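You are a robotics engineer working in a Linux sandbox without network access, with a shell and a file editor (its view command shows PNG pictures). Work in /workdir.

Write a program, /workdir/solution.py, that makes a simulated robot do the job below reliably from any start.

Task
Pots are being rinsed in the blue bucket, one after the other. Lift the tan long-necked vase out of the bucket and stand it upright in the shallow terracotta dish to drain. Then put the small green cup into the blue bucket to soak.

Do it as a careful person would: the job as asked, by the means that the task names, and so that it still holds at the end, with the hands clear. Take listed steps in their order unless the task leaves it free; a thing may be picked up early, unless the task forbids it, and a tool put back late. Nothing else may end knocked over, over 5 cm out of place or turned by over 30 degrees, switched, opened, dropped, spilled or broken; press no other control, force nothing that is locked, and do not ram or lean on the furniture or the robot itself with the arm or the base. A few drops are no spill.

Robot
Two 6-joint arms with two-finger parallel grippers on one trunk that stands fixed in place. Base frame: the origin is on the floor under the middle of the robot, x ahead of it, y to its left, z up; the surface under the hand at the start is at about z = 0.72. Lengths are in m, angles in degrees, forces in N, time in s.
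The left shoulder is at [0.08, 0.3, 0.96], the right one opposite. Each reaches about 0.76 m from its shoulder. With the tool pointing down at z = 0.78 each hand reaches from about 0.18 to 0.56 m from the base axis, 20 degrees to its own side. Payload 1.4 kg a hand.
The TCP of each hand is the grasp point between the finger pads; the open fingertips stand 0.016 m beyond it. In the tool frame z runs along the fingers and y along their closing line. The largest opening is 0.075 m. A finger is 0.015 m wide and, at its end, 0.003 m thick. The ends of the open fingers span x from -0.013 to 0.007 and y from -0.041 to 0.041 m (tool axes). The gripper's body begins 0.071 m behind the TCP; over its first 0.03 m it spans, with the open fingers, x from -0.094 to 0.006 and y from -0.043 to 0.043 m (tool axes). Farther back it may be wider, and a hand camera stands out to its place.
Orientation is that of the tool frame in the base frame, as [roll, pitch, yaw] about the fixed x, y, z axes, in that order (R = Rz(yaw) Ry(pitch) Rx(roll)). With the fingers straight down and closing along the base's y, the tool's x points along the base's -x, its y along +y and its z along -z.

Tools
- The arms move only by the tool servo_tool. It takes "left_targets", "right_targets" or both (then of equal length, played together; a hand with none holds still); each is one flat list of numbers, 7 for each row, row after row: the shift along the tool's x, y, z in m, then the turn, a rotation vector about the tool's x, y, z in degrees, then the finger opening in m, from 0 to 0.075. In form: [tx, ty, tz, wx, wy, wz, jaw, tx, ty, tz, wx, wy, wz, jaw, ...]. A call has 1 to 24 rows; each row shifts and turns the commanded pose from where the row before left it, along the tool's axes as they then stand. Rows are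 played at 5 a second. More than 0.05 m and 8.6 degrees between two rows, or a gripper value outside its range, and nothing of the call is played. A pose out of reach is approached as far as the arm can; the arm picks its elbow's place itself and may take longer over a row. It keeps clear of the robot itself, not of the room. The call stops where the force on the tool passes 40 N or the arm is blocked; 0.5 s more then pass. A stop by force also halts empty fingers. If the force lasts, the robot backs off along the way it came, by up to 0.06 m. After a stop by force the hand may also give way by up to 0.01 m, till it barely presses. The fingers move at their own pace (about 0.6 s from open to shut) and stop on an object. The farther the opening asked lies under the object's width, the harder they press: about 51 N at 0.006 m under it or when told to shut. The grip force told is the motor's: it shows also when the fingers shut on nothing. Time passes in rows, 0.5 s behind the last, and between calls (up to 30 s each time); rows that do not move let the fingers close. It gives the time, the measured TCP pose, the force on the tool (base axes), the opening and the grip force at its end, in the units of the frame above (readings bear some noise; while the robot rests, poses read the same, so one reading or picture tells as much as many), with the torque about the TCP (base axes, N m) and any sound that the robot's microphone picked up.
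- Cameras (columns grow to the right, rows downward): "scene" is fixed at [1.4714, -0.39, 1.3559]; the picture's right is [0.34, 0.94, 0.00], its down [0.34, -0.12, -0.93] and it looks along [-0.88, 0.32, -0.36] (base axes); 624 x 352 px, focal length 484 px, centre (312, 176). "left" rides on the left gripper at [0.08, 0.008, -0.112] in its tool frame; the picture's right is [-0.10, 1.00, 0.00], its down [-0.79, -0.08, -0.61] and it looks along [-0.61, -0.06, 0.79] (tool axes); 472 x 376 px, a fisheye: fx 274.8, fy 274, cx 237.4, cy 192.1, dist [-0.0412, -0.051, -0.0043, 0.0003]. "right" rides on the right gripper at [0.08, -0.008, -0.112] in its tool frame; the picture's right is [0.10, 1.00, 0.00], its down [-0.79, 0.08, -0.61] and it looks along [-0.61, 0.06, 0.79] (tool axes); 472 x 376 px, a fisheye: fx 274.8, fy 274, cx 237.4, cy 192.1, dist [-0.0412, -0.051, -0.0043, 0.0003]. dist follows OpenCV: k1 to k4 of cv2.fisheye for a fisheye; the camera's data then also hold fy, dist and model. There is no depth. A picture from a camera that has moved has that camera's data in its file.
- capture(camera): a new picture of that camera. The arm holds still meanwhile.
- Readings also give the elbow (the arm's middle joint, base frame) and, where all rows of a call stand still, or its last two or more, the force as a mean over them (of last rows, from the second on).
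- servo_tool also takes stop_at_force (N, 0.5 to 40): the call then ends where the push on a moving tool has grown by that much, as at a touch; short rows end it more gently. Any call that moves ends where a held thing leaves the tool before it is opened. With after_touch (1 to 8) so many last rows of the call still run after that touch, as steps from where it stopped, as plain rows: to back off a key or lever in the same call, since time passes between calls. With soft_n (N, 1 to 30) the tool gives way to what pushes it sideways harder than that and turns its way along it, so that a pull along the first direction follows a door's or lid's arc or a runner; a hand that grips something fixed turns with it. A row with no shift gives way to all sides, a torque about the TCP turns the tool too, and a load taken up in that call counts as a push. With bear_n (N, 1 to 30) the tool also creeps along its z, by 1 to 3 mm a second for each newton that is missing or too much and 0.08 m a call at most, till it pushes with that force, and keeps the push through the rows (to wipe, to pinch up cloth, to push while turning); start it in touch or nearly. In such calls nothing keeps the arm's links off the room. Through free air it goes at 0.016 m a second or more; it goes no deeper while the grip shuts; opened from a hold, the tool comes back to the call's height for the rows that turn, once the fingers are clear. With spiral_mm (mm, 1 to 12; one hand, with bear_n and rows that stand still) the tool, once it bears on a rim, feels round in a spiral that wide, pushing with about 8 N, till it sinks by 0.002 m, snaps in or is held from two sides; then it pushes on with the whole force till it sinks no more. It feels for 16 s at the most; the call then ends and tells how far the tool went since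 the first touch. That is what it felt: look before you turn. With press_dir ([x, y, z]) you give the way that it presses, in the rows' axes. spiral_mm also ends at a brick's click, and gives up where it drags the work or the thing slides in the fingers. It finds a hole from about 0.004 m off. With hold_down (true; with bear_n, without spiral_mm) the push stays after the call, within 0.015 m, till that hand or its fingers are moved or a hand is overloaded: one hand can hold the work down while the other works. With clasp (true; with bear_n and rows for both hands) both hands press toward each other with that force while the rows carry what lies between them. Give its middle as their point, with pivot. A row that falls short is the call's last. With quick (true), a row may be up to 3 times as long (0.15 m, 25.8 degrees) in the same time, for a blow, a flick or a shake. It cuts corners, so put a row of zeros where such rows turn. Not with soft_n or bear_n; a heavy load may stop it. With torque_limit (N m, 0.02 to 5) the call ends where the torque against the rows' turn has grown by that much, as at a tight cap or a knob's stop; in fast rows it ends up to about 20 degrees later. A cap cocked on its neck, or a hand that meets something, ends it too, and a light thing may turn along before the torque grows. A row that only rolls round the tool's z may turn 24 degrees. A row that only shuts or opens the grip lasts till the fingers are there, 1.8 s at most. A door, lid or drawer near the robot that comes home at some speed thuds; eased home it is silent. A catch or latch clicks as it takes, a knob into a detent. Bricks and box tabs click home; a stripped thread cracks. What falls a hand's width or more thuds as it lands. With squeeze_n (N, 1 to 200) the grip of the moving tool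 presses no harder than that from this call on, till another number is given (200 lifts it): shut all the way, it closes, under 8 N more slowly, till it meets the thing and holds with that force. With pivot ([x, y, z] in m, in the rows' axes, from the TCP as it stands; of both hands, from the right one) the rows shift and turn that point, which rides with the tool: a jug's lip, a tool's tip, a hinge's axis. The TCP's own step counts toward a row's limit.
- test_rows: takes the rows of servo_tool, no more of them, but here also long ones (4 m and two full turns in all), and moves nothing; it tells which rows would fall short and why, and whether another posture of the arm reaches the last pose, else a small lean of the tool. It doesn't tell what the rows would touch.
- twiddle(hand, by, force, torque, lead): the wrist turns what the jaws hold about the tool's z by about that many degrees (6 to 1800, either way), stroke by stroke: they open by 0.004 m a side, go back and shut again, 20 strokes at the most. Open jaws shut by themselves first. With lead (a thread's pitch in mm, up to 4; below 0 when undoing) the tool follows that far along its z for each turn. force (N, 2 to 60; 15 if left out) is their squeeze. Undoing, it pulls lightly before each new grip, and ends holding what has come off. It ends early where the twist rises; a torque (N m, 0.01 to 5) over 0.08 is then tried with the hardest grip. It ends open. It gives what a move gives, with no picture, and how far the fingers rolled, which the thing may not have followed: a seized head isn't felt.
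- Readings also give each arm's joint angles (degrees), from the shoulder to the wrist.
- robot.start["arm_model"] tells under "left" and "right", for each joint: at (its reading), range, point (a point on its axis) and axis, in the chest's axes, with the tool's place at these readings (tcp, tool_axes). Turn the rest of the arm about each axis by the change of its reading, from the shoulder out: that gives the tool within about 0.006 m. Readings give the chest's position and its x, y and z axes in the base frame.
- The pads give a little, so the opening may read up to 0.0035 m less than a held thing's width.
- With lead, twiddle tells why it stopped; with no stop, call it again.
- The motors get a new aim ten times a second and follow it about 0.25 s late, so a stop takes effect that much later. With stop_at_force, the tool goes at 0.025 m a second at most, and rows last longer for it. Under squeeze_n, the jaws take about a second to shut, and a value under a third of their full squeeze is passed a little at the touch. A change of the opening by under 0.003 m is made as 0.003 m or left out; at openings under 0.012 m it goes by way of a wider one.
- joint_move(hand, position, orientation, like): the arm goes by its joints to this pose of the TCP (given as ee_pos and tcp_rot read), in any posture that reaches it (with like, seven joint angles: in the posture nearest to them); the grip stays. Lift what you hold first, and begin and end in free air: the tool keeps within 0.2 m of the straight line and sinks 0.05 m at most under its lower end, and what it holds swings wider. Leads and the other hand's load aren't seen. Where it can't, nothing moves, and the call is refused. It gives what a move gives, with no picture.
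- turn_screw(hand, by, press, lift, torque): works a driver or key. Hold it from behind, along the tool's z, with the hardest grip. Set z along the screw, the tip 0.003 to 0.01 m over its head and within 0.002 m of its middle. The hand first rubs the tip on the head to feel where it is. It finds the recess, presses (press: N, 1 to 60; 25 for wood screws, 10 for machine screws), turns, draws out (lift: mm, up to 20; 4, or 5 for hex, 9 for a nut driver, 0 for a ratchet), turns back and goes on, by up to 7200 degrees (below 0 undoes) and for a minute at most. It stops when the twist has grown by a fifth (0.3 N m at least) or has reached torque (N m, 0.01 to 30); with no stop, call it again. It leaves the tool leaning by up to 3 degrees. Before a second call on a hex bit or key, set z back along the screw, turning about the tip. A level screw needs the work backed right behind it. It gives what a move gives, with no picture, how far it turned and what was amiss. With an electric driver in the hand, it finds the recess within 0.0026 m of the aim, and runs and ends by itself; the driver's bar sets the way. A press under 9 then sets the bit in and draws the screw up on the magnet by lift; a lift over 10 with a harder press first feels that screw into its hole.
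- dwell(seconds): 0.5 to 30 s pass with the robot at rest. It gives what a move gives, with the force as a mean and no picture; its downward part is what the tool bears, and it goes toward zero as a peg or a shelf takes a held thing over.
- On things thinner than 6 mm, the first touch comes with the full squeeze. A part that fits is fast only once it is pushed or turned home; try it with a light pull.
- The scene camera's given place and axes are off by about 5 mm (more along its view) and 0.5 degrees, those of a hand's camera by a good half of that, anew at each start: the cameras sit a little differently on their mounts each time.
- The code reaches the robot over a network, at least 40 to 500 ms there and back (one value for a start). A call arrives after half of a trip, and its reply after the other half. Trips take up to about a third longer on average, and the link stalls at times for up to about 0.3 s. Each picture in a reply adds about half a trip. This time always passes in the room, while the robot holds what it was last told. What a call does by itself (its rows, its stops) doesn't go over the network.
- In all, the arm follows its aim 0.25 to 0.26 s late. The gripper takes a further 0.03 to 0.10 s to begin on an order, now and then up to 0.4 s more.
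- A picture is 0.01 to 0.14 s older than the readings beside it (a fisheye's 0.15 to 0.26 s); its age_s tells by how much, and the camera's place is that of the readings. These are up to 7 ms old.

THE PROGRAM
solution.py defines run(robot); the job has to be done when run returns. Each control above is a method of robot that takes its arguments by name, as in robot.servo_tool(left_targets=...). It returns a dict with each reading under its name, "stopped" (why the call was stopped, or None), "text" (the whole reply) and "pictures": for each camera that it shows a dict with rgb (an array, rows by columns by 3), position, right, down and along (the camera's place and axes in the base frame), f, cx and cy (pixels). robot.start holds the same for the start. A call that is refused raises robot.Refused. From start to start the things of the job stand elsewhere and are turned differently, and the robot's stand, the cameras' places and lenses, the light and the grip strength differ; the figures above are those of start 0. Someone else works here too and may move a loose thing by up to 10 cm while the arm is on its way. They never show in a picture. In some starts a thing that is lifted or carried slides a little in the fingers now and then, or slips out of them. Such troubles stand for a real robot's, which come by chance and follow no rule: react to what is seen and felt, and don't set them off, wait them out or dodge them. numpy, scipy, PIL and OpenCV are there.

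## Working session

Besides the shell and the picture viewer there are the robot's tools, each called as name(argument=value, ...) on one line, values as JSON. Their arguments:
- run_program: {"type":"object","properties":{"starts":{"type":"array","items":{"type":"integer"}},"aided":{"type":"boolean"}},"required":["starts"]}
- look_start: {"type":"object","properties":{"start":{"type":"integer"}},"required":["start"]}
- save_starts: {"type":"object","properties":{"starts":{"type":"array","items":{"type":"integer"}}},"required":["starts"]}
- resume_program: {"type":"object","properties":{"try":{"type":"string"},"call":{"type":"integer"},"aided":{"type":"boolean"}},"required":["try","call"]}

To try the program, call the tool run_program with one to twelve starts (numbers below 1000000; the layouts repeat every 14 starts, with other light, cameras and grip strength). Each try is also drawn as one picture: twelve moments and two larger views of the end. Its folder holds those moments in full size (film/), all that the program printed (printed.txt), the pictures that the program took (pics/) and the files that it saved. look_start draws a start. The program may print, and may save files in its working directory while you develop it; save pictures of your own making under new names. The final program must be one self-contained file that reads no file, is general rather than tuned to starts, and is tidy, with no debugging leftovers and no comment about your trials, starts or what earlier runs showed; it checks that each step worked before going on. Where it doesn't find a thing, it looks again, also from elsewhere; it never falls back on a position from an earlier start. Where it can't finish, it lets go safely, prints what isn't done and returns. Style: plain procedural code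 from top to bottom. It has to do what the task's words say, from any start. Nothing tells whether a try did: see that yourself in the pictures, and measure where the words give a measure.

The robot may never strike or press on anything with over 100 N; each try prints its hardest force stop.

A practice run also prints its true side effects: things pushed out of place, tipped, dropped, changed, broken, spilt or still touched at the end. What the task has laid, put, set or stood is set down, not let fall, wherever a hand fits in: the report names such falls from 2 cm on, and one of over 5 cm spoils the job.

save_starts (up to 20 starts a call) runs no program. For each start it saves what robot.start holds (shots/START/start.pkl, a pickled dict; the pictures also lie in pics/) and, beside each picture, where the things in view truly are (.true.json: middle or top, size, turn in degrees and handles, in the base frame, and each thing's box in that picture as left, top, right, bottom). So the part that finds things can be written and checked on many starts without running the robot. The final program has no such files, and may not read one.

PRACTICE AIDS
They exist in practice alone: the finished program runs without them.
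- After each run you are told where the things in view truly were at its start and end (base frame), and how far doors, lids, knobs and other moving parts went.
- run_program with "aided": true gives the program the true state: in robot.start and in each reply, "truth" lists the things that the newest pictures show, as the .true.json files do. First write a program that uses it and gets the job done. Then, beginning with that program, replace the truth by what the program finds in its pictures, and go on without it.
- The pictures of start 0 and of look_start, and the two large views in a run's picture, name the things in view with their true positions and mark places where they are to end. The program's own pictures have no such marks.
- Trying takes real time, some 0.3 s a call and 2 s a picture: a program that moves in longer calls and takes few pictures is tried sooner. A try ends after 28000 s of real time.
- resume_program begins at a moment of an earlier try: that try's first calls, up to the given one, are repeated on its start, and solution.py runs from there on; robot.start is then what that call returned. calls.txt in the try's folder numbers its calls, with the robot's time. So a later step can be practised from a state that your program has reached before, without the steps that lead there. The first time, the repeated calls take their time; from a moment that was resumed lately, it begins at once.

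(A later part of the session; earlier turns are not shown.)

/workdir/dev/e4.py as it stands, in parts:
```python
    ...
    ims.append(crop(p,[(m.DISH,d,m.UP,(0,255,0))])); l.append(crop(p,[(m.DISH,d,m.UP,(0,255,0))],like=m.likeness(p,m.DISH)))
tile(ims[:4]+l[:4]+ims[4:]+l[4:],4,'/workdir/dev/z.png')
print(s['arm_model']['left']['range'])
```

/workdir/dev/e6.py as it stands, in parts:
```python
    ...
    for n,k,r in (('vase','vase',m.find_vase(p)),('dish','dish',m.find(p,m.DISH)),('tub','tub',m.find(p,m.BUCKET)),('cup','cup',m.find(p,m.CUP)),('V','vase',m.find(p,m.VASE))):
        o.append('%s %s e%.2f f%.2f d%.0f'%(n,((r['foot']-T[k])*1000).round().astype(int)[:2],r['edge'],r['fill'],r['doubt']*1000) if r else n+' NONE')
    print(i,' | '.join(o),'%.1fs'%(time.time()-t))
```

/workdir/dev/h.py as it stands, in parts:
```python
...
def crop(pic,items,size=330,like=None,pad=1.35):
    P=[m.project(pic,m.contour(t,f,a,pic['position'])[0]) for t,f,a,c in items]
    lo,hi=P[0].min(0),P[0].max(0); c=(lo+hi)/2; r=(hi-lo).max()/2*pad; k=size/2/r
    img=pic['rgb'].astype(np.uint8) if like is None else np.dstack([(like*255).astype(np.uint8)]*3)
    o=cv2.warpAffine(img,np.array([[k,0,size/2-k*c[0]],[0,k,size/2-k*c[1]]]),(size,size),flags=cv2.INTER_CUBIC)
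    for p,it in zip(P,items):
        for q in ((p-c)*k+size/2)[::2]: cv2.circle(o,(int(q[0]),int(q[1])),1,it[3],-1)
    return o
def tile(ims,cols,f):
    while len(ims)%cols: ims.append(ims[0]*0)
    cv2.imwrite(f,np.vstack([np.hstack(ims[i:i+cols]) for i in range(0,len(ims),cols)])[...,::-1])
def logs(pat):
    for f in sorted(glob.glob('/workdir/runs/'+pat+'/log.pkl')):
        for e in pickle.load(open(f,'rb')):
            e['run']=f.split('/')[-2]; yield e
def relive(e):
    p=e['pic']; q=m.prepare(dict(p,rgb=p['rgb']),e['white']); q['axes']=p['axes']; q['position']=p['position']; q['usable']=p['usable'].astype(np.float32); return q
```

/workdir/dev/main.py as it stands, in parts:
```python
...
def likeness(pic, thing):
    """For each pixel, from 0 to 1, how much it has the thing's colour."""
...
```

```bash
cd /workdir && ls runs/037_start40 runs/037_start40/pics | head -30; for r in 018_start22 018_start23 018_start25 018_start28 018_start36 037_start39 037_start41 037_start43 037_start44 037_start45 037_start49; do echo == $r; dev/tr $r 170 | grep -E "NECK" | head -5; done; ls runs/018_start22
```

```text
runs/037_start40:
calls.txt
film
film.png
log.pkl
pics
printed.txt
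solution.py
trace.txt

runs/037_start40/pics:
000_left.json
000_left.png
000_right.json
000_right.png
000_scene.json
000_scene.png
001_scene.json
001_scene.png
002_scene.json
002_scene.png
006_left.json
006_left.png
007_scene.json
007_scene.png
009_left.json
009_left.png
012_left.json
012_left.png
014_scene.json
== 018_start22
 find NECK: [ 0.438 -0.038 0.725] err [-3. -6. -0.] ax [-0. -0.] e0.90 f0.97 d5.8
 find NECK: [ 0.428 -0.038 0.726] err [-13. -6. 1.] ax [ 0.2 -0.2] e0.51 f0.98 d6.7
 find NECK: [ 0.422 -0.034 0.725] err [-18. -2. -0.] ax [0.4 0.1] e0.37 f0.81 d5.2
 find NECK: NONE
 find NECK: [ 0.438 -0.038 0.725] err [-3. -6. -0.] ax [-0. -0.] e0.87 f0.97 d5.8
== 018_start23
 find NECK: [ 0.439 -0.028 0.725] err [-3. 4. -0.] ax [-0. -0.] e0.98 f0.98 d6.7
 find NECK: [ 0.441 -0.024 0.716] err [-2. 7. -9.] ax [-0.6 -1. ] e0.99 f0.98 d5.1
 find NECK: [ 0.446 -0.026 0.712] err [ 3. 4. -13.] ax [-0.8 -1.3] e0.98 f0.99 d4.0
 find NECK: [ 0.451 -0.026 0.713] err [ 6. 5. -12.] ax [-1.4 -1. ] e0.98 f1.00 d2.0
 find NECK: [0.547 0.186 0.722] err [-14. -1. -5.] ax [ 0.7 -0. ] e0.94 f0.98 d6.3
== 018_start25
 find NECK: [ 0.458 -0.043 0.724] err [ 8. -8. -1.] ax [-0. -0.] e0.99 f0.98 d6.0
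 find NECK: [ 0.454 -0.037 0.729] err [ 3. -4. 4.] ax [-0.6 -0.8] e1.00 f0.97 d4.9
 find NECK: [ 0.453 -0.037 0.729] err [ 2. -3. 4.] ax [-0.8 -0.7] e0.99 f0.99 d3.7
 find NECK: [ 0.455 -0.038 0.728] err [ 3. -4. 3.] ax [-1.5 -0.3] e0.98 f0.99 d2.0
 find NECK: [0.492 0.31 0.73 ] err [-5. 3. 3.] ax [-0.3 -0.4] e0.78 f0.96 d7.0
== 018_start28
 find NECK: [ 0.433 -0.036 0.725] err [-6. -4. -0.] ax [-0. -0.] e0.94 f0.98 d5.2
 find NECK: [ 0.435 -0.044 0.733] err [ -2. -13. 8.] ax [ 1.1 -0.7] e0.93 f1.00 d5.6
 find NECK: [ 0.439 -0.049 0.738] err [ 1. -16. 13.] ax [0.1 0.4] e0.97 f0.99 d3.8
 find NECK: [ 0.438 -0.049 0.737] err [ -1. -16. 12.] ax [-0. 0.5] e0.98 f1.00 d1.9
 find NECK: [0.463 0.293 0.733] err [-6. 3. 6.] ax [-0.5 -0.2] e0.99 f1.00 d5.6
== 018_start36
 find NECK: [ 0.419 -0.026 0.725] err [-22. 6. -0.] ax [ 0. -0.] e0.90 f0.97 d5.6
 find NECK: [ 0.432 -0.038 0.737] err [-9. -6. 12.] ax [ 0.3 -0.4] e0.89 f0.99 d6.0
 find NECK: [ 0.43 -0.037 0.739] err [-11. -5. 14.] ax [0. 0.1] e0.99 f0.99 d3.6
 find NECK: [ 0.432 -0.037 0.739] err [-10. -4. 14.] ax [-0.6 0.6] e0.98 f0.99 d1.9
 find NECK: [0.455 0.191 0.735] err [-10. 2. 8.] ax [0.1 0.2] e0.80 f0.99 d6.9
== 037_start39
 find NECK: [ 0.47 -0.044 0.724] err [20. -9. -1.] ax [-0. -0.] e0.95 f0.98 d9.9
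 find NECK: [ 0.45 -0.037 0.73 ] err [-0. -3. 5.] ax [-0.3 -0.6] e0.98 f0.99 d4.7
 find NECK: [ 0.451 -0.036 0.729] err [ 0. -2. 4.] ax [-0.3 -0.8] e0.99 f0.99 d3.8
 find NECK: [ 0.456 -0.036 0.729] err [ 4. -2. 4.] ax [-1.1 -0.3] e0.97 f1.00 d2.0
 find NECK: [0.487 0.303 0.731] err [-6. -0. 4.] ax [-0.8 0. ] e1.00 f0.99 d5.9
== 037_start41
 find NECK: [ 0.526 -0.002 0.723] err [26. 8. -2.] ax [ 0. -0.] e0.98 f0.94 d6.4
 find NECK: [ 0.5 -0.003 0.724] err [-1. 5. -1.] ax [-0.6 -1.2] e0.97 f0.99 d4.4
 find NECK: [ 0.5 -0.003 0.721] err [ 1. 4. -4.] ax [ 0.3 -1.7] e0.99 f0.99 d4.0
 find NECK: [ 0.507 -0.003 0.722] err [ 4. 5. -3.] ax [-1.4 -0.9] e0.97 f1.00 d2.0
 find NECK: [0.576 0.206 0.729] err [-14. 5. 2.] ax [ 0.1 -0.6] e0.90 f0.99 d6.2
== 037_start43
 find NECK: [ 0.464 -0.009 0.726] err [14. -8. 1.] ax [ 0. -0.] e0.98 f0.98 d10.2
 find NECK: [ 0.446 -0. 0.726] err [-3. 2. 1.] ax [0.8 0.7] e1.00 f0.98 d4.5
 find NECK: [ 0.448 -0.004 0.722] err [ 0. -1. -3.] ax [1.2 1. ] e0.99 f0.99 d4.1
 find NECK: [ 0.451 -0.006 0.723] err [ 2. -2. -2.] ax [0.6 1.6] e0.97 f1.00 d2.1
 find NECK: [0.402 0.351 0.73 ] err [-10. 3. 3.] ax [-0.5 0.3] e0.99 f0.97 d5.9
== 037_start44
 find NECK: [0.453 0.01 0.724] err [ 3. -7. -1.] ax [-0. -0.] e0.98 f0.98 d6.3
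 find NECK: [0.447 0.023 0.724] err [-2. 6. -1.] ax [ 0.2 -0. ] e1.00 f0.99 d4.9
 find NECK: [0.449 0.022 0.72 ] err [ 0. 5. -5.] ax [0.7 0.2] e1.00 f1.00 d4.0
 find NECK: [0.452 0.017 0.72 ] err [ 2. 2. -5.] ax [-0.1 1.1] e0.97 f1.00 d2.1
 find NECK: [0.395 0.251 0.729] err [-11. 9. 2.] ax [-1. 0.3] e0.98 f1.00 d5.9
== 037_start45
 find NECK: [0.541 0.061 0.724] err [-9. -9. -1.] ax [ 0. -0.] e0.91 f0.97 d6.3
 find NECK: [0.546 0.067 0.731] err [-3. -4. 6.] ax [ 0.4 -0.6] e0.87 f0.97 d5.5
 find NECK: [0.548 0.069 0.731] err [-1. -2. 6.] ax [ 0.5 -0.5] e0.93 f0.97 d4.3
 find NECK: [0.55 0.067 0.731] err [-0. -3. 6.] ax [-0.3 -0.2] e0.85 f1.00 d2.3
 find NECK: [0.603 0.391 0.732] err [-5. 1. 5.] ax [-0.8 0.1] e0.93 f0.99 d6.2
== 037_start49
 find NECK: [0.385 0.008 0.725] err [ 1. -10. -0.] ax [ 0. -0.] e0.92 f0.99 d5.3
 find NECK: [0.383 0.015 0.732] err [-2. -3. 7.] ax [-0.2 -0. ] e0.98 f0.99 d5.2
 find NECK: [0.383 0.016 0.731] err [-1. -2. 6.] ax [ 0.1 -0.1] e1.00 f0.99 d3.7
 find NECK: [0.384 0.015 0.731] err [-1. -3. 6.] ax [-0.4 0.3] e0.95 f1.00 d2.2
 find NECK: [0.41 0.229 0.73 ] err [-6. 3. 3.] ax [0.4 0.3] e0.97 f1.00 d6.7
calls.txt
film
film.png
log.pkl
pics
printed.txt
solution.py
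trace.txt
```

```bash
cd /workdir && cat dev/h.py; ls dev
```

```text
import sys,pickle,json,glob,importlib.util,numpy as np,cv2
sp=importlib.util.spec_from_file_location('m','/workdir/dev/main.py'); m=importlib.util.module_from_spec(sp); sp.loader.exec_module(m)
N={'long-necked vase':'vase','small slop tub':'tub','terracotta dish':'dish','green cup':'cup'}
def start(i):
    s=pickle.load(open(f'/workdir/shots/{i}/start.pkl','rb')); T={}
    for f in glob.glob(f'/workdir/shots/{i}/pics/*.true.json'):
        j=json.load(open(f)); j=j if isinstance(j,list) else j.get('things',j)
        for t in j:
            if t['name'] in N: T[N[t['name']]]=np.array([*t['centre'][:2],t['foot_top_z'][0]])
    return s,T
def scene(s):
    r=s['pictures']['scene']; return m.prepare(r,m.table_colour(m.prepare(r,0)))
def crop(pic,items,size=330,like=None,pad=1.35):
    P=[m.project(pic,m.contour(t,f,a,pic['position'])[0]) for t,f,a,c in items]
    lo,hi=P[0].min(0),P[0].max(0); c=(lo+hi)/2; r=(hi-lo).max()/2*pad; k=size/2/r
    img=pic['rgb'].astype(np.uint8) if like is None else np.dstack([(like*255).astype(np.uint8)]*3)
    o=cv2.warpAffine(img,np.array([[k,0,size/2-k*c[0]],[0,k,size/2-k*c[1]]]),(size,size),flags=cv2.INTER_CUBIC)
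    for p,it in zip(P,items):
        for q in ((p-c)*k+size/2)[::2]: cv2.circle(o,(int(q[0]),int(q[1])),1,it[3],-1)
    return o
def tile(ims,cols,f):
    while len(ims)%cols: ims.append(ims[0]*0)
    cv2.imwrite(f,np.vstack([np.hstack(ims[i:i+cols]) for i in range(0,len(ims),cols)])[...,::-1])
def logs(pat):
    for f in sorted(glob.glob('/workdir/runs/'+pat+'/log.pkl')):
        for e in pickle.load(open(f,'rb')):
            e['run']=f.split('/')[-2]; yield e
def relive(e):
    p=e['pic']; q=m.prepare(dict(p,rgb=p['rgb']),e['white']); q['axes']=p['axes']; q['position']=p['position']; q['usable']=p['usable'].astype(np.float32); return q
base.py
cam.py
col.py
dbg.py
e1.py
e10.py
e11.py
e12.py
e13.py
e14.py
e15.py
e16.py
e17.py
e18.py
e2.py
e3.py
e4.py
e5.py
e6.py
e7.py
e8.py
e9.py
ev.py
h.py
kin.py
main.py
main_v1.py
main_v2.py
main_v3.py
main_v4.py
sheet.py
sheet_a.png
sheet_b.png
t1.py
t2.py
t3.py
t4.py
t_close.py
t_close2.py
t_lib.py
tr
vis.py
wrap.py
z.png
z2.png
```

```bash
cd /workdir && cat > dev/f1.py <<'E'
import sys; sys.path.insert(0,'/workdir/dev')
from h import *
ims=[]
for run in sys.argv[1:]:
    es=[e for e in logs(run) if e['thing']=='NECK' and e['cam']=='left'][:2]
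    for e in es:
        p=relive(e); l=m.likeness(p,m.VASE)
        a=cv2.resize(p['rgb'].astype(np.uint8),None,fx=0.8,fy=0.8,interpolation=cv2.INTER_AREA); b=cv2.resize(np.dstack([(l*255).astype(np.uint8)]*3),None,fx=0.8,fy=0.8,interpolation=cv2.INTER_AREA)
        cv2.putText(a,'%s %s'%(run,e['n']),(5,15),0,0.5,(255,0,0),1)
        ims+= [a,b]
        print(run,e['n'],e['white'])
tile(ims,4,'/workdir/dev/z.png')
E
python3 dev/f1.py 037_start40 037_start42 037_start47 037_start50
```

```text
037_start40 8 (0.08499687-0.11057455j)
037_start40 10 (0.08499687-0.11057455j)
037_start42 28 (0.08706152-0.074253105j)
037_start42 31 (0.08706152-0.074253105j)
037_start47 8 (0.08842077-0.1134609j)
037_start47 8 (0.08842077-0.1134609j)
037_start50 9 (0.081967235-0.07355281j)
037_start50 11 (0.081967235-0.07355281j)
```

View /workdir/dev/z.png

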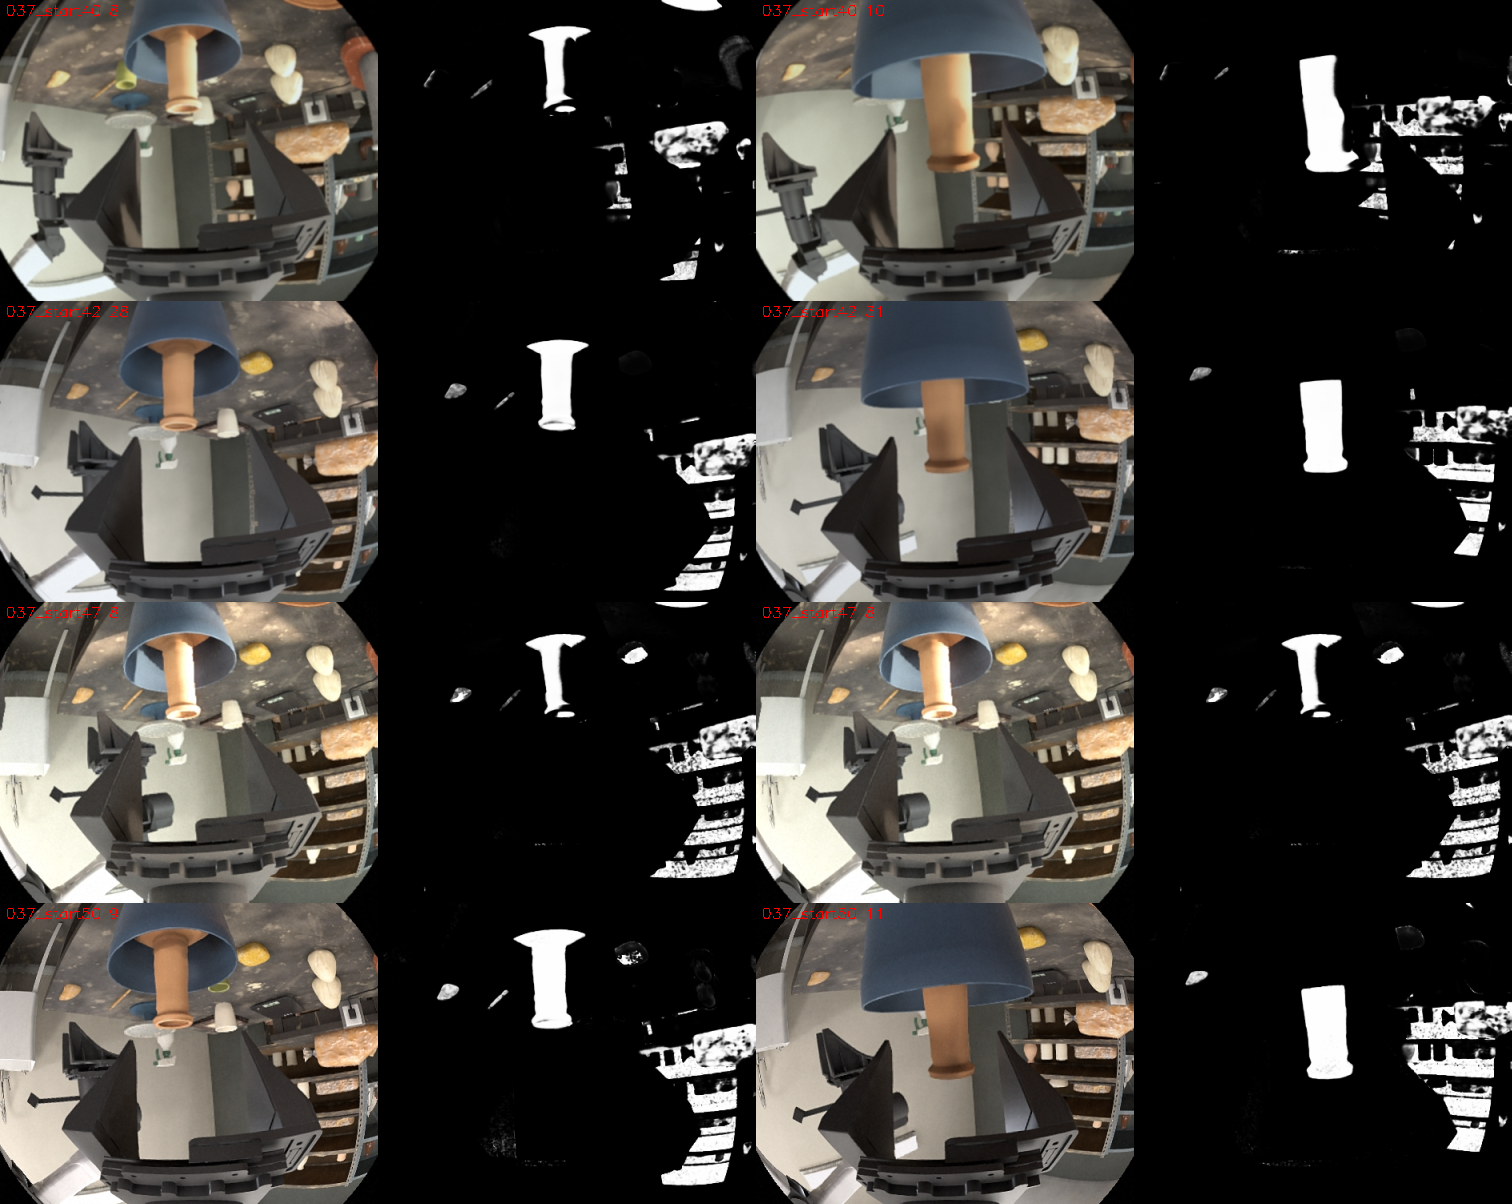

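```bash
cd /workdir && cat > dev/f2.py <<'E'
import sys; sys.path.insert(0,'/workdir/dev')
from h import *
ims=[]
for run in sys.argv[1:]:
    es=[e for e in logs(run) if e['thing']=='NECK' and e['cam']=='left' and e['res']][:2]
    for e in es:
        p=relive(e); r=e['res']
        a=crop(p,[(m.NECK,r['foot'],r['axis'],(0,255,0))],370,pad=2.2)
        cv2.putText(a,'%s %s e%.2f'%(run,e['n'],r['edge']),(5,15),0,0.5,(255,0,0),1)
        ims+= [a]
tile(ims,4,'/workdir/dev/z.png')
E
python3 dev/f2.py 037_start42 037_start50 018_start22 018_start28 018_start36 037_start39
```

```text
(no output)
```

View /workdir/dev/z.png

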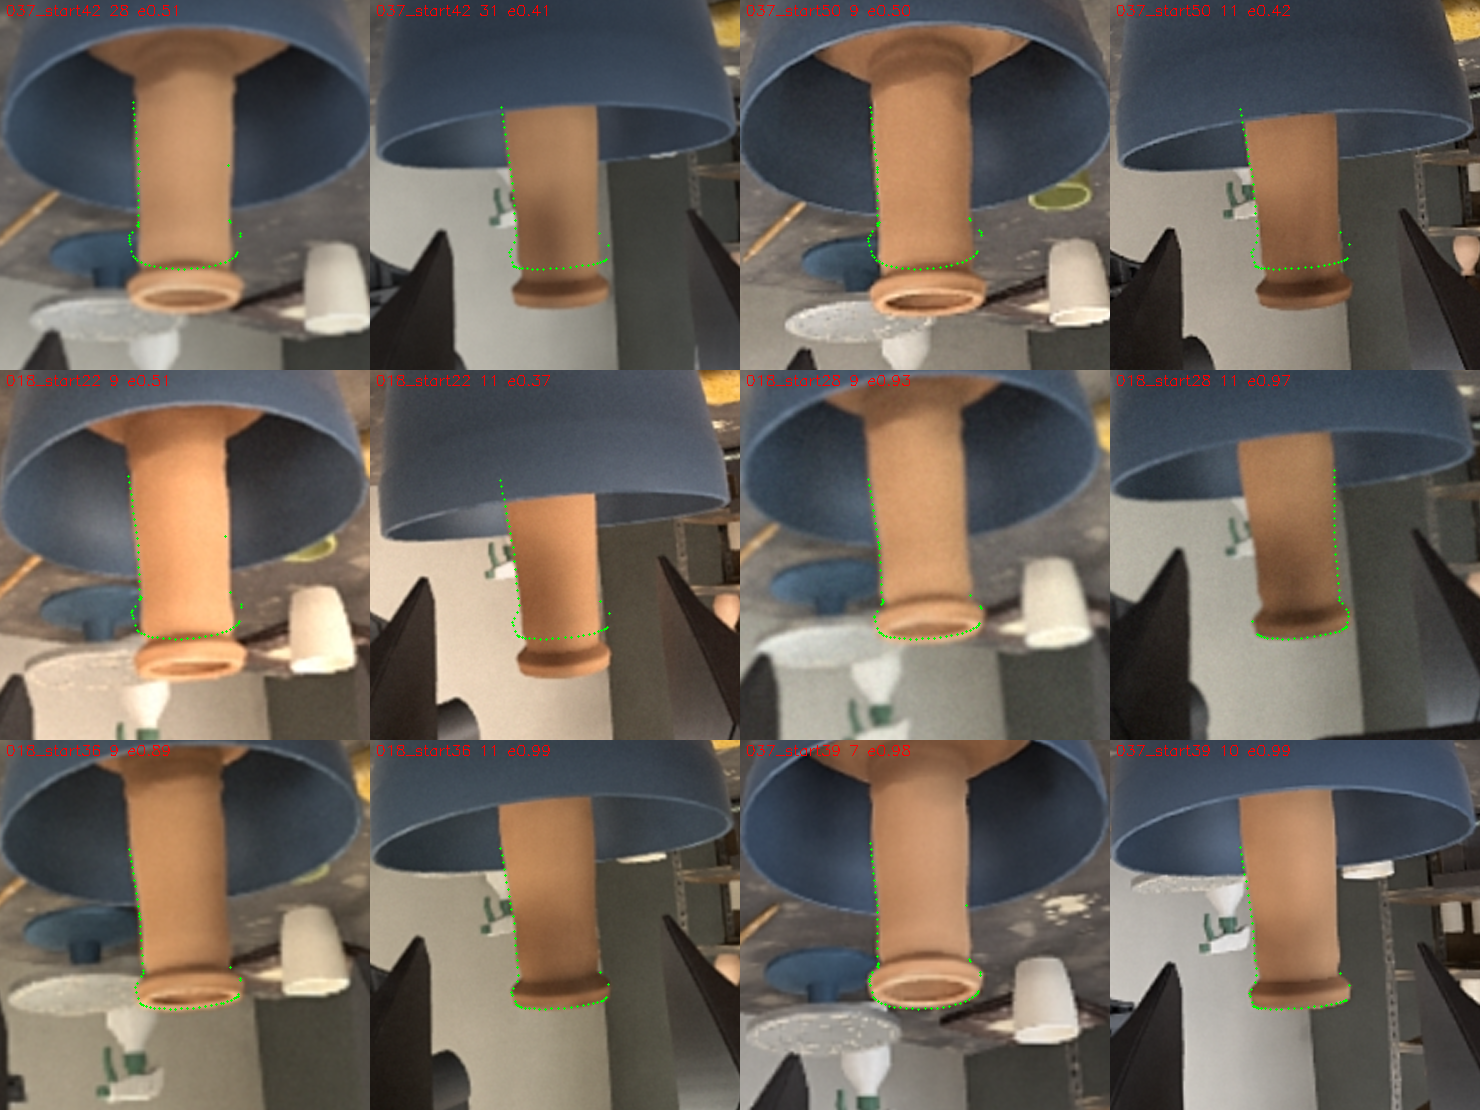

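```bash
cd /workdir && dev/tr 037_start46 170 | tail -62; echo ------; dev/tr 037_start48 170 | head -50
```

```text
 grip CUP len 0.0561 ax [-0.1 1.4] e0.89 f0.85 d1.3
 find BUCKET: [0.57 0.022 0.725] err [12. 10. 5.] ax [-1.2 -0.9] e0.76 f0.78 d1.9
 => level_by [0.565 0.018 0.726]
104 123.6 sink_cup/enter_bucket/settle r 0.579 0.031 0.902 lag 6 1 2 o0.0482 Fz-1 cup(0.571 0.025 z0.836 t5)
 grip CUP len 0.0603 ax [5.4 5.7] e0.83 f0.98 d1.3
 find BUCKET: [0.567 0.018 0.725] err [10. 6. 5.] ax [-1. -1.] e0.77 f0.94 d1.2
 => level_by [0.564 0.015 0.725]
 => enter_bucket [0.564 0.016 0.725]
106 125.8 sink_cup/lower r 0.578 0.025 0.878 lag 6 1 1 o0.0482 Fz1 cup(0.570 0.019 z0.812 t6)
107 127.3 sink_cup/lower r 0.577 0.024 0.852 lag 6 1 2 o0.0482 Fz-0 cup(0.568 0.017 z0.785 t8)
108 128.7 sink_cup/lower r 0.578 0.023 0.825 lag 6 3 4 o0.0482 Fz-0 cup(0.568 0.016 z0.759 t9)
109 130.0 sink_cup/lower r 0.579 0.024 0.812 lag 5 3 2 o0.0482 Fz1 cup(0.570 0.017 z0.745 t10)
110 131.0 sink_cup/lower r 0.580 0.026 0.808 lag 2 1 -1 o0.0482 Fz1 cup(0.571 0.017 z0.741 t9)
111 132.0 sink_cup/lower r 0.578 0.025 0.802 lag 2 1 -1 o0.0482 Fz2 cup(0.569 0.016 z0.735 t10)
112 133.1 sink_cup/lower r 0.578 0.025 0.802 lag 1 1 -5 o0.0482 Fz1
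 => lower 0.012
113 134.5 sink_cup/set_jaw r 0.579 0.026 0.803 lag -0 -0 -7 o0.0541 Fz1 cup(0.564 -0.004 z0.724 t2) tub(0.563 0.012 z0.720 t0)
114 135.5 sink_cup/climb r 0.579 0.025 0.806 lag 0 1 -2 o0.0541 Fz0 cup(0.568 -0.001 z0.725 t1)
115 136.6 sink_cup/climb r 0.579 0.027 0.813 lag -0 0 -0 o0.0541 Fz0 cup(0.553 -0.002 z0.724 t0)
116 137.6 sink_cup/climb r 0.577 0.024 0.809 lag 2 2 12 o0.0541 Fz-1
117 138.8 sink_cup/climb r 0.579 0.026 0.819 lag 2 2 10 o0.0541 Fz-0
118 140.2 sink_cup/climb r 0.579 0.026 0.840 lag 2 2 14 o0.0541 Fz-2
119 141.7 sink_cup/climb r 0.581 0.028 0.871 lag -0 0 8 o0.0541 Fz-1
120 143.1 sink_cup/climb r 0.577 0.026 0.893 lag 1 0 10 o0.0541 Fz-1
121 144.6 sink_cup/climb r 0.579 0.026 0.915 lag 1 -0 11 o0.0541 Fz-2
122 146.2 cup_in_bucket/view/travel r 0.579 0.025 1.003 lag -0 -0 8 o0.0541 Fz2
123 147.9 cup_in_bucket/view/travel/settle r 0.501 -0.019 1.000 lag -3 1 7 o0.0541 Fz-0
124 149.5 cup_in_bucket/view/set_jaw r 0.501 -0.019 1.000 lag -3 1 7 o0.0749 Fz-2
 find BUCKET: [0.568 0.017 0.721] err [5. 6. 1.] ax [-0.5 0.7] e0.70 f0.90 d3.1
126 151.3 cup_in_bucket/view/travel/settle r 0.522 -0.001 1.010 lag 0 1 -3 o0.0749 Fz-0
127 152.4 cup_in_bucket/view/travel/settle r 0.526 -0.000 1.005 lag 0 1 -8 o0.0749 Fz3
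 find BUCKET: [0.569 0.015 0.723] err [5. 4. 3.] ax [-1.1 0.8] e0.95 f0.97 d2.9
129 154.1 cup_in_bucket/view/travel/settle r 0.549 0.015 0.994 lag 3 1 -2 o0.0749 Fz-1
 find BUCKET: [0.572 0.018 0.724] err [8. 5. 4.] ax [-0.7 -0.5] e0.90 f0.87 d2.7
 => cup_in_bucket False
131 158.9 park/travel/settle r 0.305 -0.373 1.019 lag -4 -0 -2 o0.0749 Fz2
 find BUCKET: [0.558 0.016 0.72 ] err [-5. 4. -0.] ax [ 0. -0.] e0.89 f0.99 d4.4
 => locate [0.558 0.016 0.72 ]
 find_cup CUP: NONE
134 165.2 locate/view/travel/settle r 0.468 -0.227 1.000 lag 1 1 -1 o0.0749 Fz-2
 find_cup CUP: NONE
136 169.8 locate/view/travel/settle r 0.410 -0.070 1.001 lag 1 1 -2 o0.0749 Fz-2
 find_cup CUP: NONE
138 174.7 locate/view/travel/settle r 0.305 -0.196 0.999 lag -4 -3 -1 o0.0749 Fz1
 find_cup CUP: NONE
140 181.3 locate/view/travel/settle r 0.313 -0.331 0.997 lag 3 -3 2 o0.0749 Fz-2
141 182.3 locate/view/travel/settle r 0.320 -0.334 1.000 lag 4 -3 2 o0.0749 Fz-2
 find_cup CUP: NONE
143 188.0 locate/view/travel/settle r 0.493 -0.343 1.004 lag 2 2 -1 o0.0749 Fz-2
 find_cup CUP: NONE
145 192.7 locate/park/travel/settle r 0.305 -0.369 1.021 lag -3 -1 -2 o0.0749 Fz2
 find_cup CUP: NONE
 => locate None
147 198.9 cup_in_bucket/view/travel/settle r 0.503 -0.024 1.002 lag -1 2 -4 o0.0749 Fz-1
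 find BUCKET: [0.566 0.017 0.721] err [2. 6. 1.] ax [-0.6 0.7] e0.75 f0.90 d2.9
149 200.8 cup_in_bucket/view/travel/settle r 0.531 -0.001 0.999 lag 1 4 -3 o0.0749 Fz-1
 find BUCKET: [0.569 0.018 0.723] err [5. 6. 3.] ax [-1.4 -0.1] e0.93 f0.94 d2.9
151 202.4 cup_in_bucket/view/travel/settle r 0.558 0.017 1.000 lag 2 3 -2 o0.0749 Fz-1
 find BUCKET: [0.571 0.016 0.725] err [7. 5. 5.] ax [-0.5 0.5] e0.88 f0.62 d3.9
 => cup_in_bucket False
 => soak_cup False
153 207.1 park/travel/settle r 0.304 -0.369 1.018 lag -2 -1 -1 o0.0749 Fz-0
------
start vase(0.500 0.010 z0.722 t2) dish(0.475 0.401 z0.720 t0) cup(0.604 -0.227 z0.720 t0) tub(0.500 0.012 z0.720 t0)
 find DISH: [0.469 0.409 0.72 ] err [-6. 8. 0.] ax [ 0. -0.] e0.70 f0.99 d4.3
 => locate [0.469 0.409 0.72 ]
 find BUCKET: [0.499 0.019 0.721] err [-1. 7. 1.] ax [-0. -0.] e0.78 f0.81 d3.4
 find NECK: [0.489 0.018 0.725] err [-11. 8. -0.] ax [ 0. -0.] e0.96 f0.97 d4.9
 => locate [0.489 0.018 0.725]
 3 3.9 view/travel l 0.396 0.300 0.999 lag 2 0 1 o0.0750 Fz-2
 4 5.9 view/travel/settle l 0.344 0.376 1.003 lag -0 0 -1 o0.0750 Fz2
 find DISH: [0.47 0.395 0.717] err [-5. -6. -3.] ax [-0.3 0.3] e0.96 f0.99 d4.0
 => level_by [0.469 0.397 0.717]
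 find DISH: [0.468 0.409 0.72 ] err [-7. 8. 0.] ax [ 0. -0.] e0.68 f0.99 d4.3
 7 9.9 grasp_vase/grasp/travel/settle l 0.412 0.071 0.988 lag 2 -4 2 o0.0750 Fz-1
 find NECK: [0.496 0.014 0.721] err [-5. 2. -4.] ax [-0.1 -1.1] e0.90 f0.97 d5.8
 9 12.5 grasp_vase/grasp/settle l 0.456 0.034 0.929 lag -1 0 -5 o0.0750 Fz3
 10 13.6 grasp_vase/grasp/settle l 0.452 0.037 0.921 lag 0 1 -4 o0.0750 Fz1
 find NECK: [0.5 0.015 0.719] err [ 1. 2. -6.] ax [ 0.3 -1.3] e0.96 f0.99 d4.3
 12 15.7 grasp_vase/grasp/settle l 0.496 0.012 0.895 lag 5 -1 -1 o0.0750 Fz0
 13 16.8 grasp_vase/grasp/settle l 0.501 0.011 0.898 lag 5 -1 0 o0.0750 Fz1
 find NECK: [0.506 0.014 0.72 ] err [ 5. 2. -5.] ax [-1. -1.1] e0.97 f1.00 d2.1
 15 21.2 grasp_vase/grasp/shut_jaw l 0.503 0.011 0.900 lag 3 -1 -1 o0.0363 Fz1 vase(0.500 0.009 z0.723 t2)
 16 22.7 grasp_vase/grasp/shut_jaw l 0.503 0.011 0.900 lag 3 -1 -1 o0.0357 Fz1
 => grasp True
 17 23.7 lift/climb l 0.503 0.011 0.900 lag 3 -1 6 o0.0357 Fz-0 vase(0.499 0.009 z0.722 t3)
 18 24.8 lift/climb l 0.502 0.011 0.902 lag 3 -1 12 o0.0357 Fz-3 vase(0.498 0.010 z0.723 t3)
 19 25.8 lift/climb l 0.501 0.012 0.906 lag 5 -2 17 o0.0357 Fz-3 vase(0.496 0.012 z0.726 t4)
 20 26.8 lift/climb l 0.501 0.012 0.907 lag 7 -3 23 o0.0357 Fz-4 vase(0.496 0.012 z0.728 t3)
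 21 27.8 lift/climb l 0.498 0.014 0.909 lag 12 -7 30 o0.0359 Fz-4 vase(0.496 0.012 z0.730 t2) tub(0.499 0.013 z0.720 t0)
 22 28.9 lift/climb l 0.498 0.013 0.910 lag 16 -9 37 o0.0357 Fz-4 vase(0.496 0.011 z0.731 t2)
 23 29.9 lift/climb l 0.503 0.011 0.916 lag 15 -9 39 o0.0357 Fz-5 vase(0.501 0.009 z0.739 t1)
 24 31.3 lift/climb l 0.502 0.012 0.933 lag 16 -10 48 o0.0357 Fz-7 vase(0.500 0.010 z0.754 t2)
 grip VASE len 0.1813 
 26 32.8 lift/climb l 0.515 0.003 0.999 lag 3 -2 7 o0.0000 Fz-1 vase(0.495 0.030 z0.718 t8) tub(0.496 0.026 z0.720 t0) STOP stopped in row 4 (left hand): the held thing l
 => lift False
 27 34.6 let_go/set_jaw l 0.515 0.003 0.998 lag 0 -0 1 o0.0745 Fz-1 vase(0.489 0.050 z0.714 t27) tub(0.495 0.028 z0.720 t0)
 28 37.0 let_go l 0.484 0.025 1.081 lag -1 -0 8 o0.0745 Fz-1 vase(0.490 0.052 z0.713 t28)
 find DISH: [0.469 0.409 0.72 ] err [-6. 8. 0.] ax [ 0. -0.] e0.70 f0.99 d4.3
 => locate [0.469 0.409 0.72 ]
 find NECK: NONE
 find BUCKET: [0.501 0.033 0.727] err [6. 5. 7.] ax [-0. -0.] e0.74 f0.76 d3.4
 find NECK: NONE
 find VASE: NONE
 find BUCKET: [0.494 0.035 0.721] err [-1. 7. 1.] ax [-0. -0.] e0.72 f0.77 d3.4
 find NECK: NONE
 find VASE: NONE
 31 42.3 locate/view/travel/settle l 0.475 0.221 1.010 lag 1 1 -2 o0.0745 Fz-3
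 32 43.4 locate/view/travel/settle l 0.473 0.224 1.003 lag 0 1 -6 o0.0745 Fz2
 find NECK: NONE
 find BUCKET: [0.484 0.036 0.72 ] err [-10. 7. -0.] ax [ 0.4 -0.6] e0.89 f0.72 d2.2
 find NECK: NONE
 find VASE: NONE
```

```bash
cd /workdir && cat > dev/f3.py <<'E'
import sys; sys.path.insert(0,'/workdir/dev')
from h import *
np.set_printoptions(linewidth=220)
for run,k,row,c0,c1 in (('037_start40',1,110,200,280),('037_start47',0,75,200,255)):
    e=[e for e in logs(run) if e['thing']=='NECK' and e['cam']=='left'][k]
    p=relive(e); print(run)
    for ch in range(3): print(p['rgb'][row,c0:c1:3,ch].astype(int))
    print(np.degrees(np.angle(p['chroma'][row,c0:c1:3])).astype(int)); print((100*np.abs(p['chroma'][row,c0:c1:3])).astype(int))
ims=[]
def add(e,thing,run):
    p=relive(e); l=m.likeness(p,thing)*(0.3+0.7*p['usable'])
    a=cv2.resize(p['rgb'].astype(np.uint8),None,fx=0.8,fy=0.8,interpolation=cv2.INTER_AREA); b=cv2.resize(np.dstack([(l*255).astype(np.uint8)]*3),None,fx=0.8,fy=0.8,interpolation=cv2.INTER_AREA)
    cv2.putText(a,'%s %s'%(run,e['n']),(5,15),0,0.5,(255,0,0),1); ims.extend([a,b])
es=[e for e in logs('037_start42') if e['thing']=='DISH' and e['cam']=='left']
add(es[0],m.DISH,'42')
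es=[e for e in logs('037_start46') if e['thing']=='BUCKET' and e['chain'].startswith('cup_in')]
for e in es[:3]: add(e,m.CUP,'46')
tile(ims,4,'/workdir/dev/z.png')
E
python3 dev/f3.py
```

```text
037_start40
[113 110 113 131 143 144 149 154 155 160 162 168 171 183 196 209 216 218 218 217 217 218 218 153  67  66  63]
[130 128 123 104 104 105 110 115 116 120 123 128 130 138 148 162 176 186 196 203 211 217 221 153  58  60  60]
[141 139 130  83  72  71  75  79  79  82  84  88  89  95 101 114 125 135 148 157 168 178 193 146  59  61  63]
[ 140  140  135  -35  -48  -50  -50  -51  -52  -52  -53  -53  -53  -53  -53  -54  -61  -71  -83  -98 -117 -135 -167  144   72   87  105]
[28 29 22 14 31 33 32 31 31 31 30 30 30 30 30 27 24 20 16 13 12 11 10 10 13 13 15]
037_start47
[ 64  88 200 206 210 213 219 248 255 253 255 255 254 253 170  94  86  82  75]
[ 70  79 153 154 155 161 161 191 219 246 255 255 253 253 155  78  75  75  68]
[ 77  74 109 108 108 112 113 132 160 193 229 246 253 250 135  75  74  75  71]
[ 125   58  -49  -49  -49  -50  -49  -54  -73 -117  178  137  126  130  138   43   69   90   95]
[26  5 26 30 30 30 30 28 19 12  8 11 14 13  0 11 11 10 13]
```

View /workdir/dev/z.png

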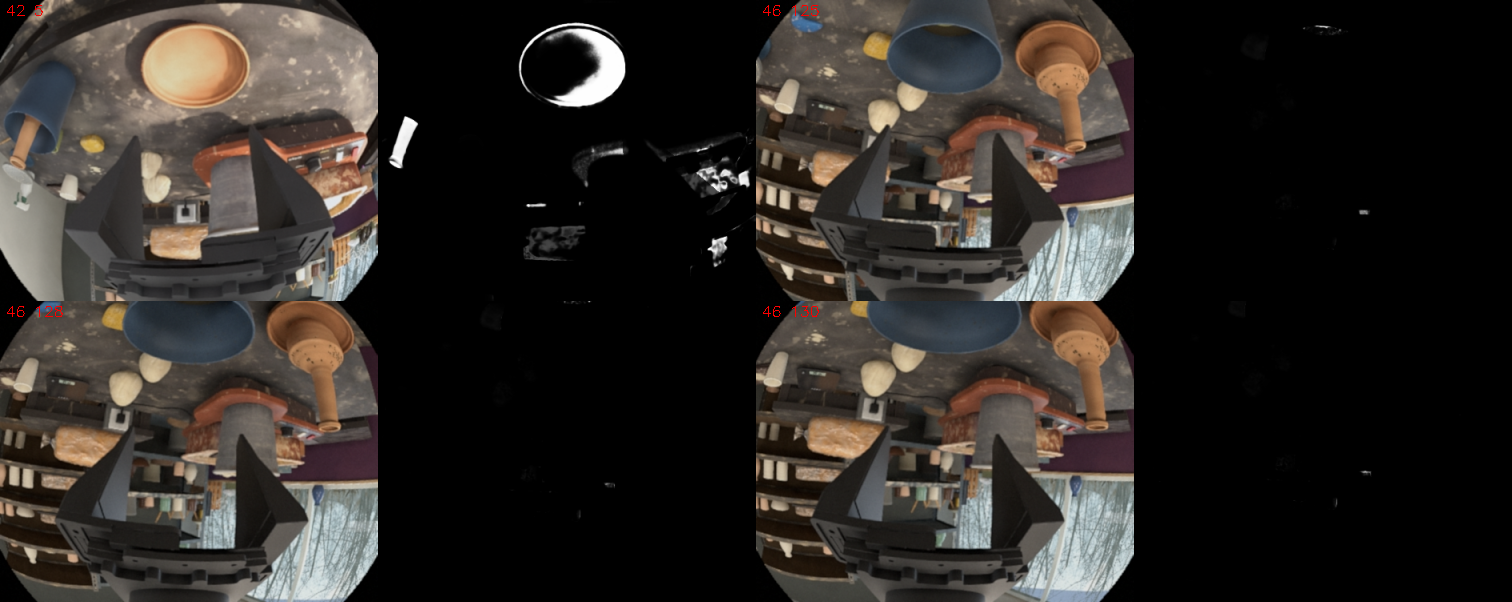

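```bash
cd /workdir && ls shots | wc -l && cat > dev/f4.py <<'E'
import sys; sys.path.insert(0,'/workdir/dev')
from h import *
from PIL import Image
np.set_printoptions(linewidth=220)
for run in sorted(glob.glob('runs/037*')):
    for cam in ('scene','left','right'):
        fs=sorted(glob.glob(run+'/pics/*_%s.png'%cam))[:9]
        A=np.array([cv2.GaussianBlur(np.array(Image.open(f).convert('RGB')).astype(np.float32),(0,0),1.5) for f in fs])
        h,w=A.shape[1:3]; r=np.hypot(*(np.indices((h,w))-np.array([h/2,w/2])[:,None,None]))
        print(run[-7:],cam,'perpic',A[...,0].max((1,2)).astype(int),'rings',[int(A[:,(r>=a)&(r<a+50),0].max()) for a in (0,50,100,150,200)],A.max((0,1,2)).astype(int))
E
python3 dev/f4.py
```

```text
20
start39 scene perpic [254 254 254 254 254 254 254 254] rings [214, 245, 254, 254, 254] [254 254 254]
start39 left perpic [243 252 253 254 254 236 248 245 254] rings [232, 245, 252, 254, 254] [254 254 254]
start39 right perpic [254 240 254 254 254 254 254 254 242] rings [246, 251, 254, 254, 254] [254 254 254]
start40 scene perpic [254 254 254 254 254 254 254 254 254] rings [254, 254, 254, 254, 254] [254 254 254]
start40 left perpic [243 204 237 231 228 208 216 221 225] rings [227, 227, 228, 236, 243] [243 247 250]
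start40 right perpic [254] rings [214, 254, 254, 254, 251] [254 254 233]
start41 scene perpic [254 254 254 254 254 254 254 254] rings [235, 241, 254, 254, 254] [254 254 254]
start41 left perpic [254 248 254 254 254 237 254 244 254] rings [254, 253, 254, 254, 254] [254 254 254]
start41 right perpic [245 254 254 254 254 254 254 254 254] rings [254, 254, 254, 254, 254] [254 254 254]
start42 scene perpic [247 247 247 247 247 247 246 247 247] rings [218, 197, 244, 245, 246] [247 249 249]
start42 left perpic [227 226 246 240 240 227 254 244 224] rings [250, 252, 254, 254, 253] [254 254 254]
start42 right perpic [254] rings [169, 217, 254, 254, 254] [254 254 253]
start43 scene perpic [254 254 254 254 254 254 254 254] rings [244, 254, 254, 254, 254] [254 254 254]
start43 left perpic [245 254 250 254 254 254 254 254 254] rings [243, 254, 254, 254, 254] [254 254 254]
start43 right perpic [254 254 254 254 254 254 254 254 254] rings [254, 254, 254, 254, 254] [254 254 254]
start44 scene perpic [240 238 240 239 239 239 238 238] rings [162, 223, 226, 230, 240] [240 228 222]
start44 left perpic [250 254 254 254 245 254 254 254 254] rings [254, 254, 254, 254, 254] [254 254 254]
start44 right perpic [244 249 246 235 220 230 243 231 244] rings [249, 246, 245, 244, 244] [249 245 246]
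start45 scene perpic [254 254 254 254 254 254 254 254 254] rings [250, 250, 254, 254, 254] [254 254 254]
start45 left perpic [237 253 254 248 253 254 254 247 254] rings [253, 254, 254, 254, 254] [254 254 254]
start45 right perpic [235 241 254 248 252 254 253 246 254] rings [240, 254, 253, 252, 254] [254 254 254]
start46 scene perpic [247 246 247 246 246 248 246 246 247] rings [203, 247, 248, 247, 246] [248 249 247]
start46 left perpic [225 231 214 215 217 235 232 251 252] rings [228, 231, 236, 252, 252] [252 254 254]
start46 right perpic [238 254 227 231 219 240 233 222 228] rings [253, 254, 244, 248, 248] [254 251 252]
start47 scene perpic [254 254 254 254 254 254 254 254 254] rings [252, 254, 254, 254, 254] [254 254 254]
start47 left perpic [254 254 254 254 254 254 254 254 254] rings [254, 254, 254, 254, 254] [254 254 254]
start47 right perpic [254] rings [167, 243, 253, 254, 254] [254 254 245]
start48 scene perpic [254 254 254 254 254 254 254 254 254] rings [215, 235, 254, 254, 254] [254 254 254]
start48 left perpic [254 254 254 237 242 252 243 254 254] rings [254, 254, 254, 254, 254] [254 254 254]
start48 right perpic [240] rings [132, 221, 223, 237, 240] [240 233 210]
start49 scene perpic [254 254 254 254 254 254 254 254] rings [229, 205, 228, 248, 254] [254 254 254]
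start49 left perpic [254 254 254 254 254 254 254 254 254] rings [254, 254, 254, 254, 254] [254 254 254]
start49 right perpic [248 246 245 254 222 251 252 249 251] rings [251, 254, 249, 252, 252] [254 254 254]
start50 scene perpic [253 253 253 252 253 252 253 253 253] rings [190, 209, 253, 253, 251] [253 252 247]
start50 left perpic [252 247 254 246 254 253 254 249 254] rings [253, 253, 254, 254, 254] [254 254 254]
start50 right perpic [222] rings [130, 172, 196, 219, 222] [222 219 197]
```

```bash
cd /workdir && cat > dev/f5.py <<'E'
import sys; sys.path.insert(0,'/workdir/dev')
from h import *
ims=[]
L=[('037_start40','NECK','left',0),('037_start40','NECK','left',1),('037_start42','DISH','left',0),('037_start47','NECK','left',0)]
for run,th,cam,k in L:
    e=[e for e in logs(run) if e['thing']==th and e['cam']==cam][k]
    p=relive(e); R=cv2.GaussianBlur(p['rgb'],(0,0),0.7)[...,0]
    print(run,R.max(),np.percentile(R,[99.9,99.5,99,98]))
    ims.append(p['rgb'].astype(np.uint8))
    ims.append(cv2.applyColorMap(np.clip((R-R.max()+40)/40*255,0,255).astype(np.uint8),cv2.COLORMAP_TURBO)[...,::-1])
tile(ims,4,'/workdir/dev/z.png')
E
python3 dev/f5.py
```

```text
037_start40 238.30739 [237.19643095 236.15379478 234.48192612 225.71228943]
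037_start40 232.4705 [230.70545354 228.34214775 222.52106903 219.51583862]
037_start42 232.12547 [225.95320374 220.88931496 219.69260773 218.58836731]
037_start47 254.99998 [254.99161574 254.9095961  254.79284515 254.52067841]
```

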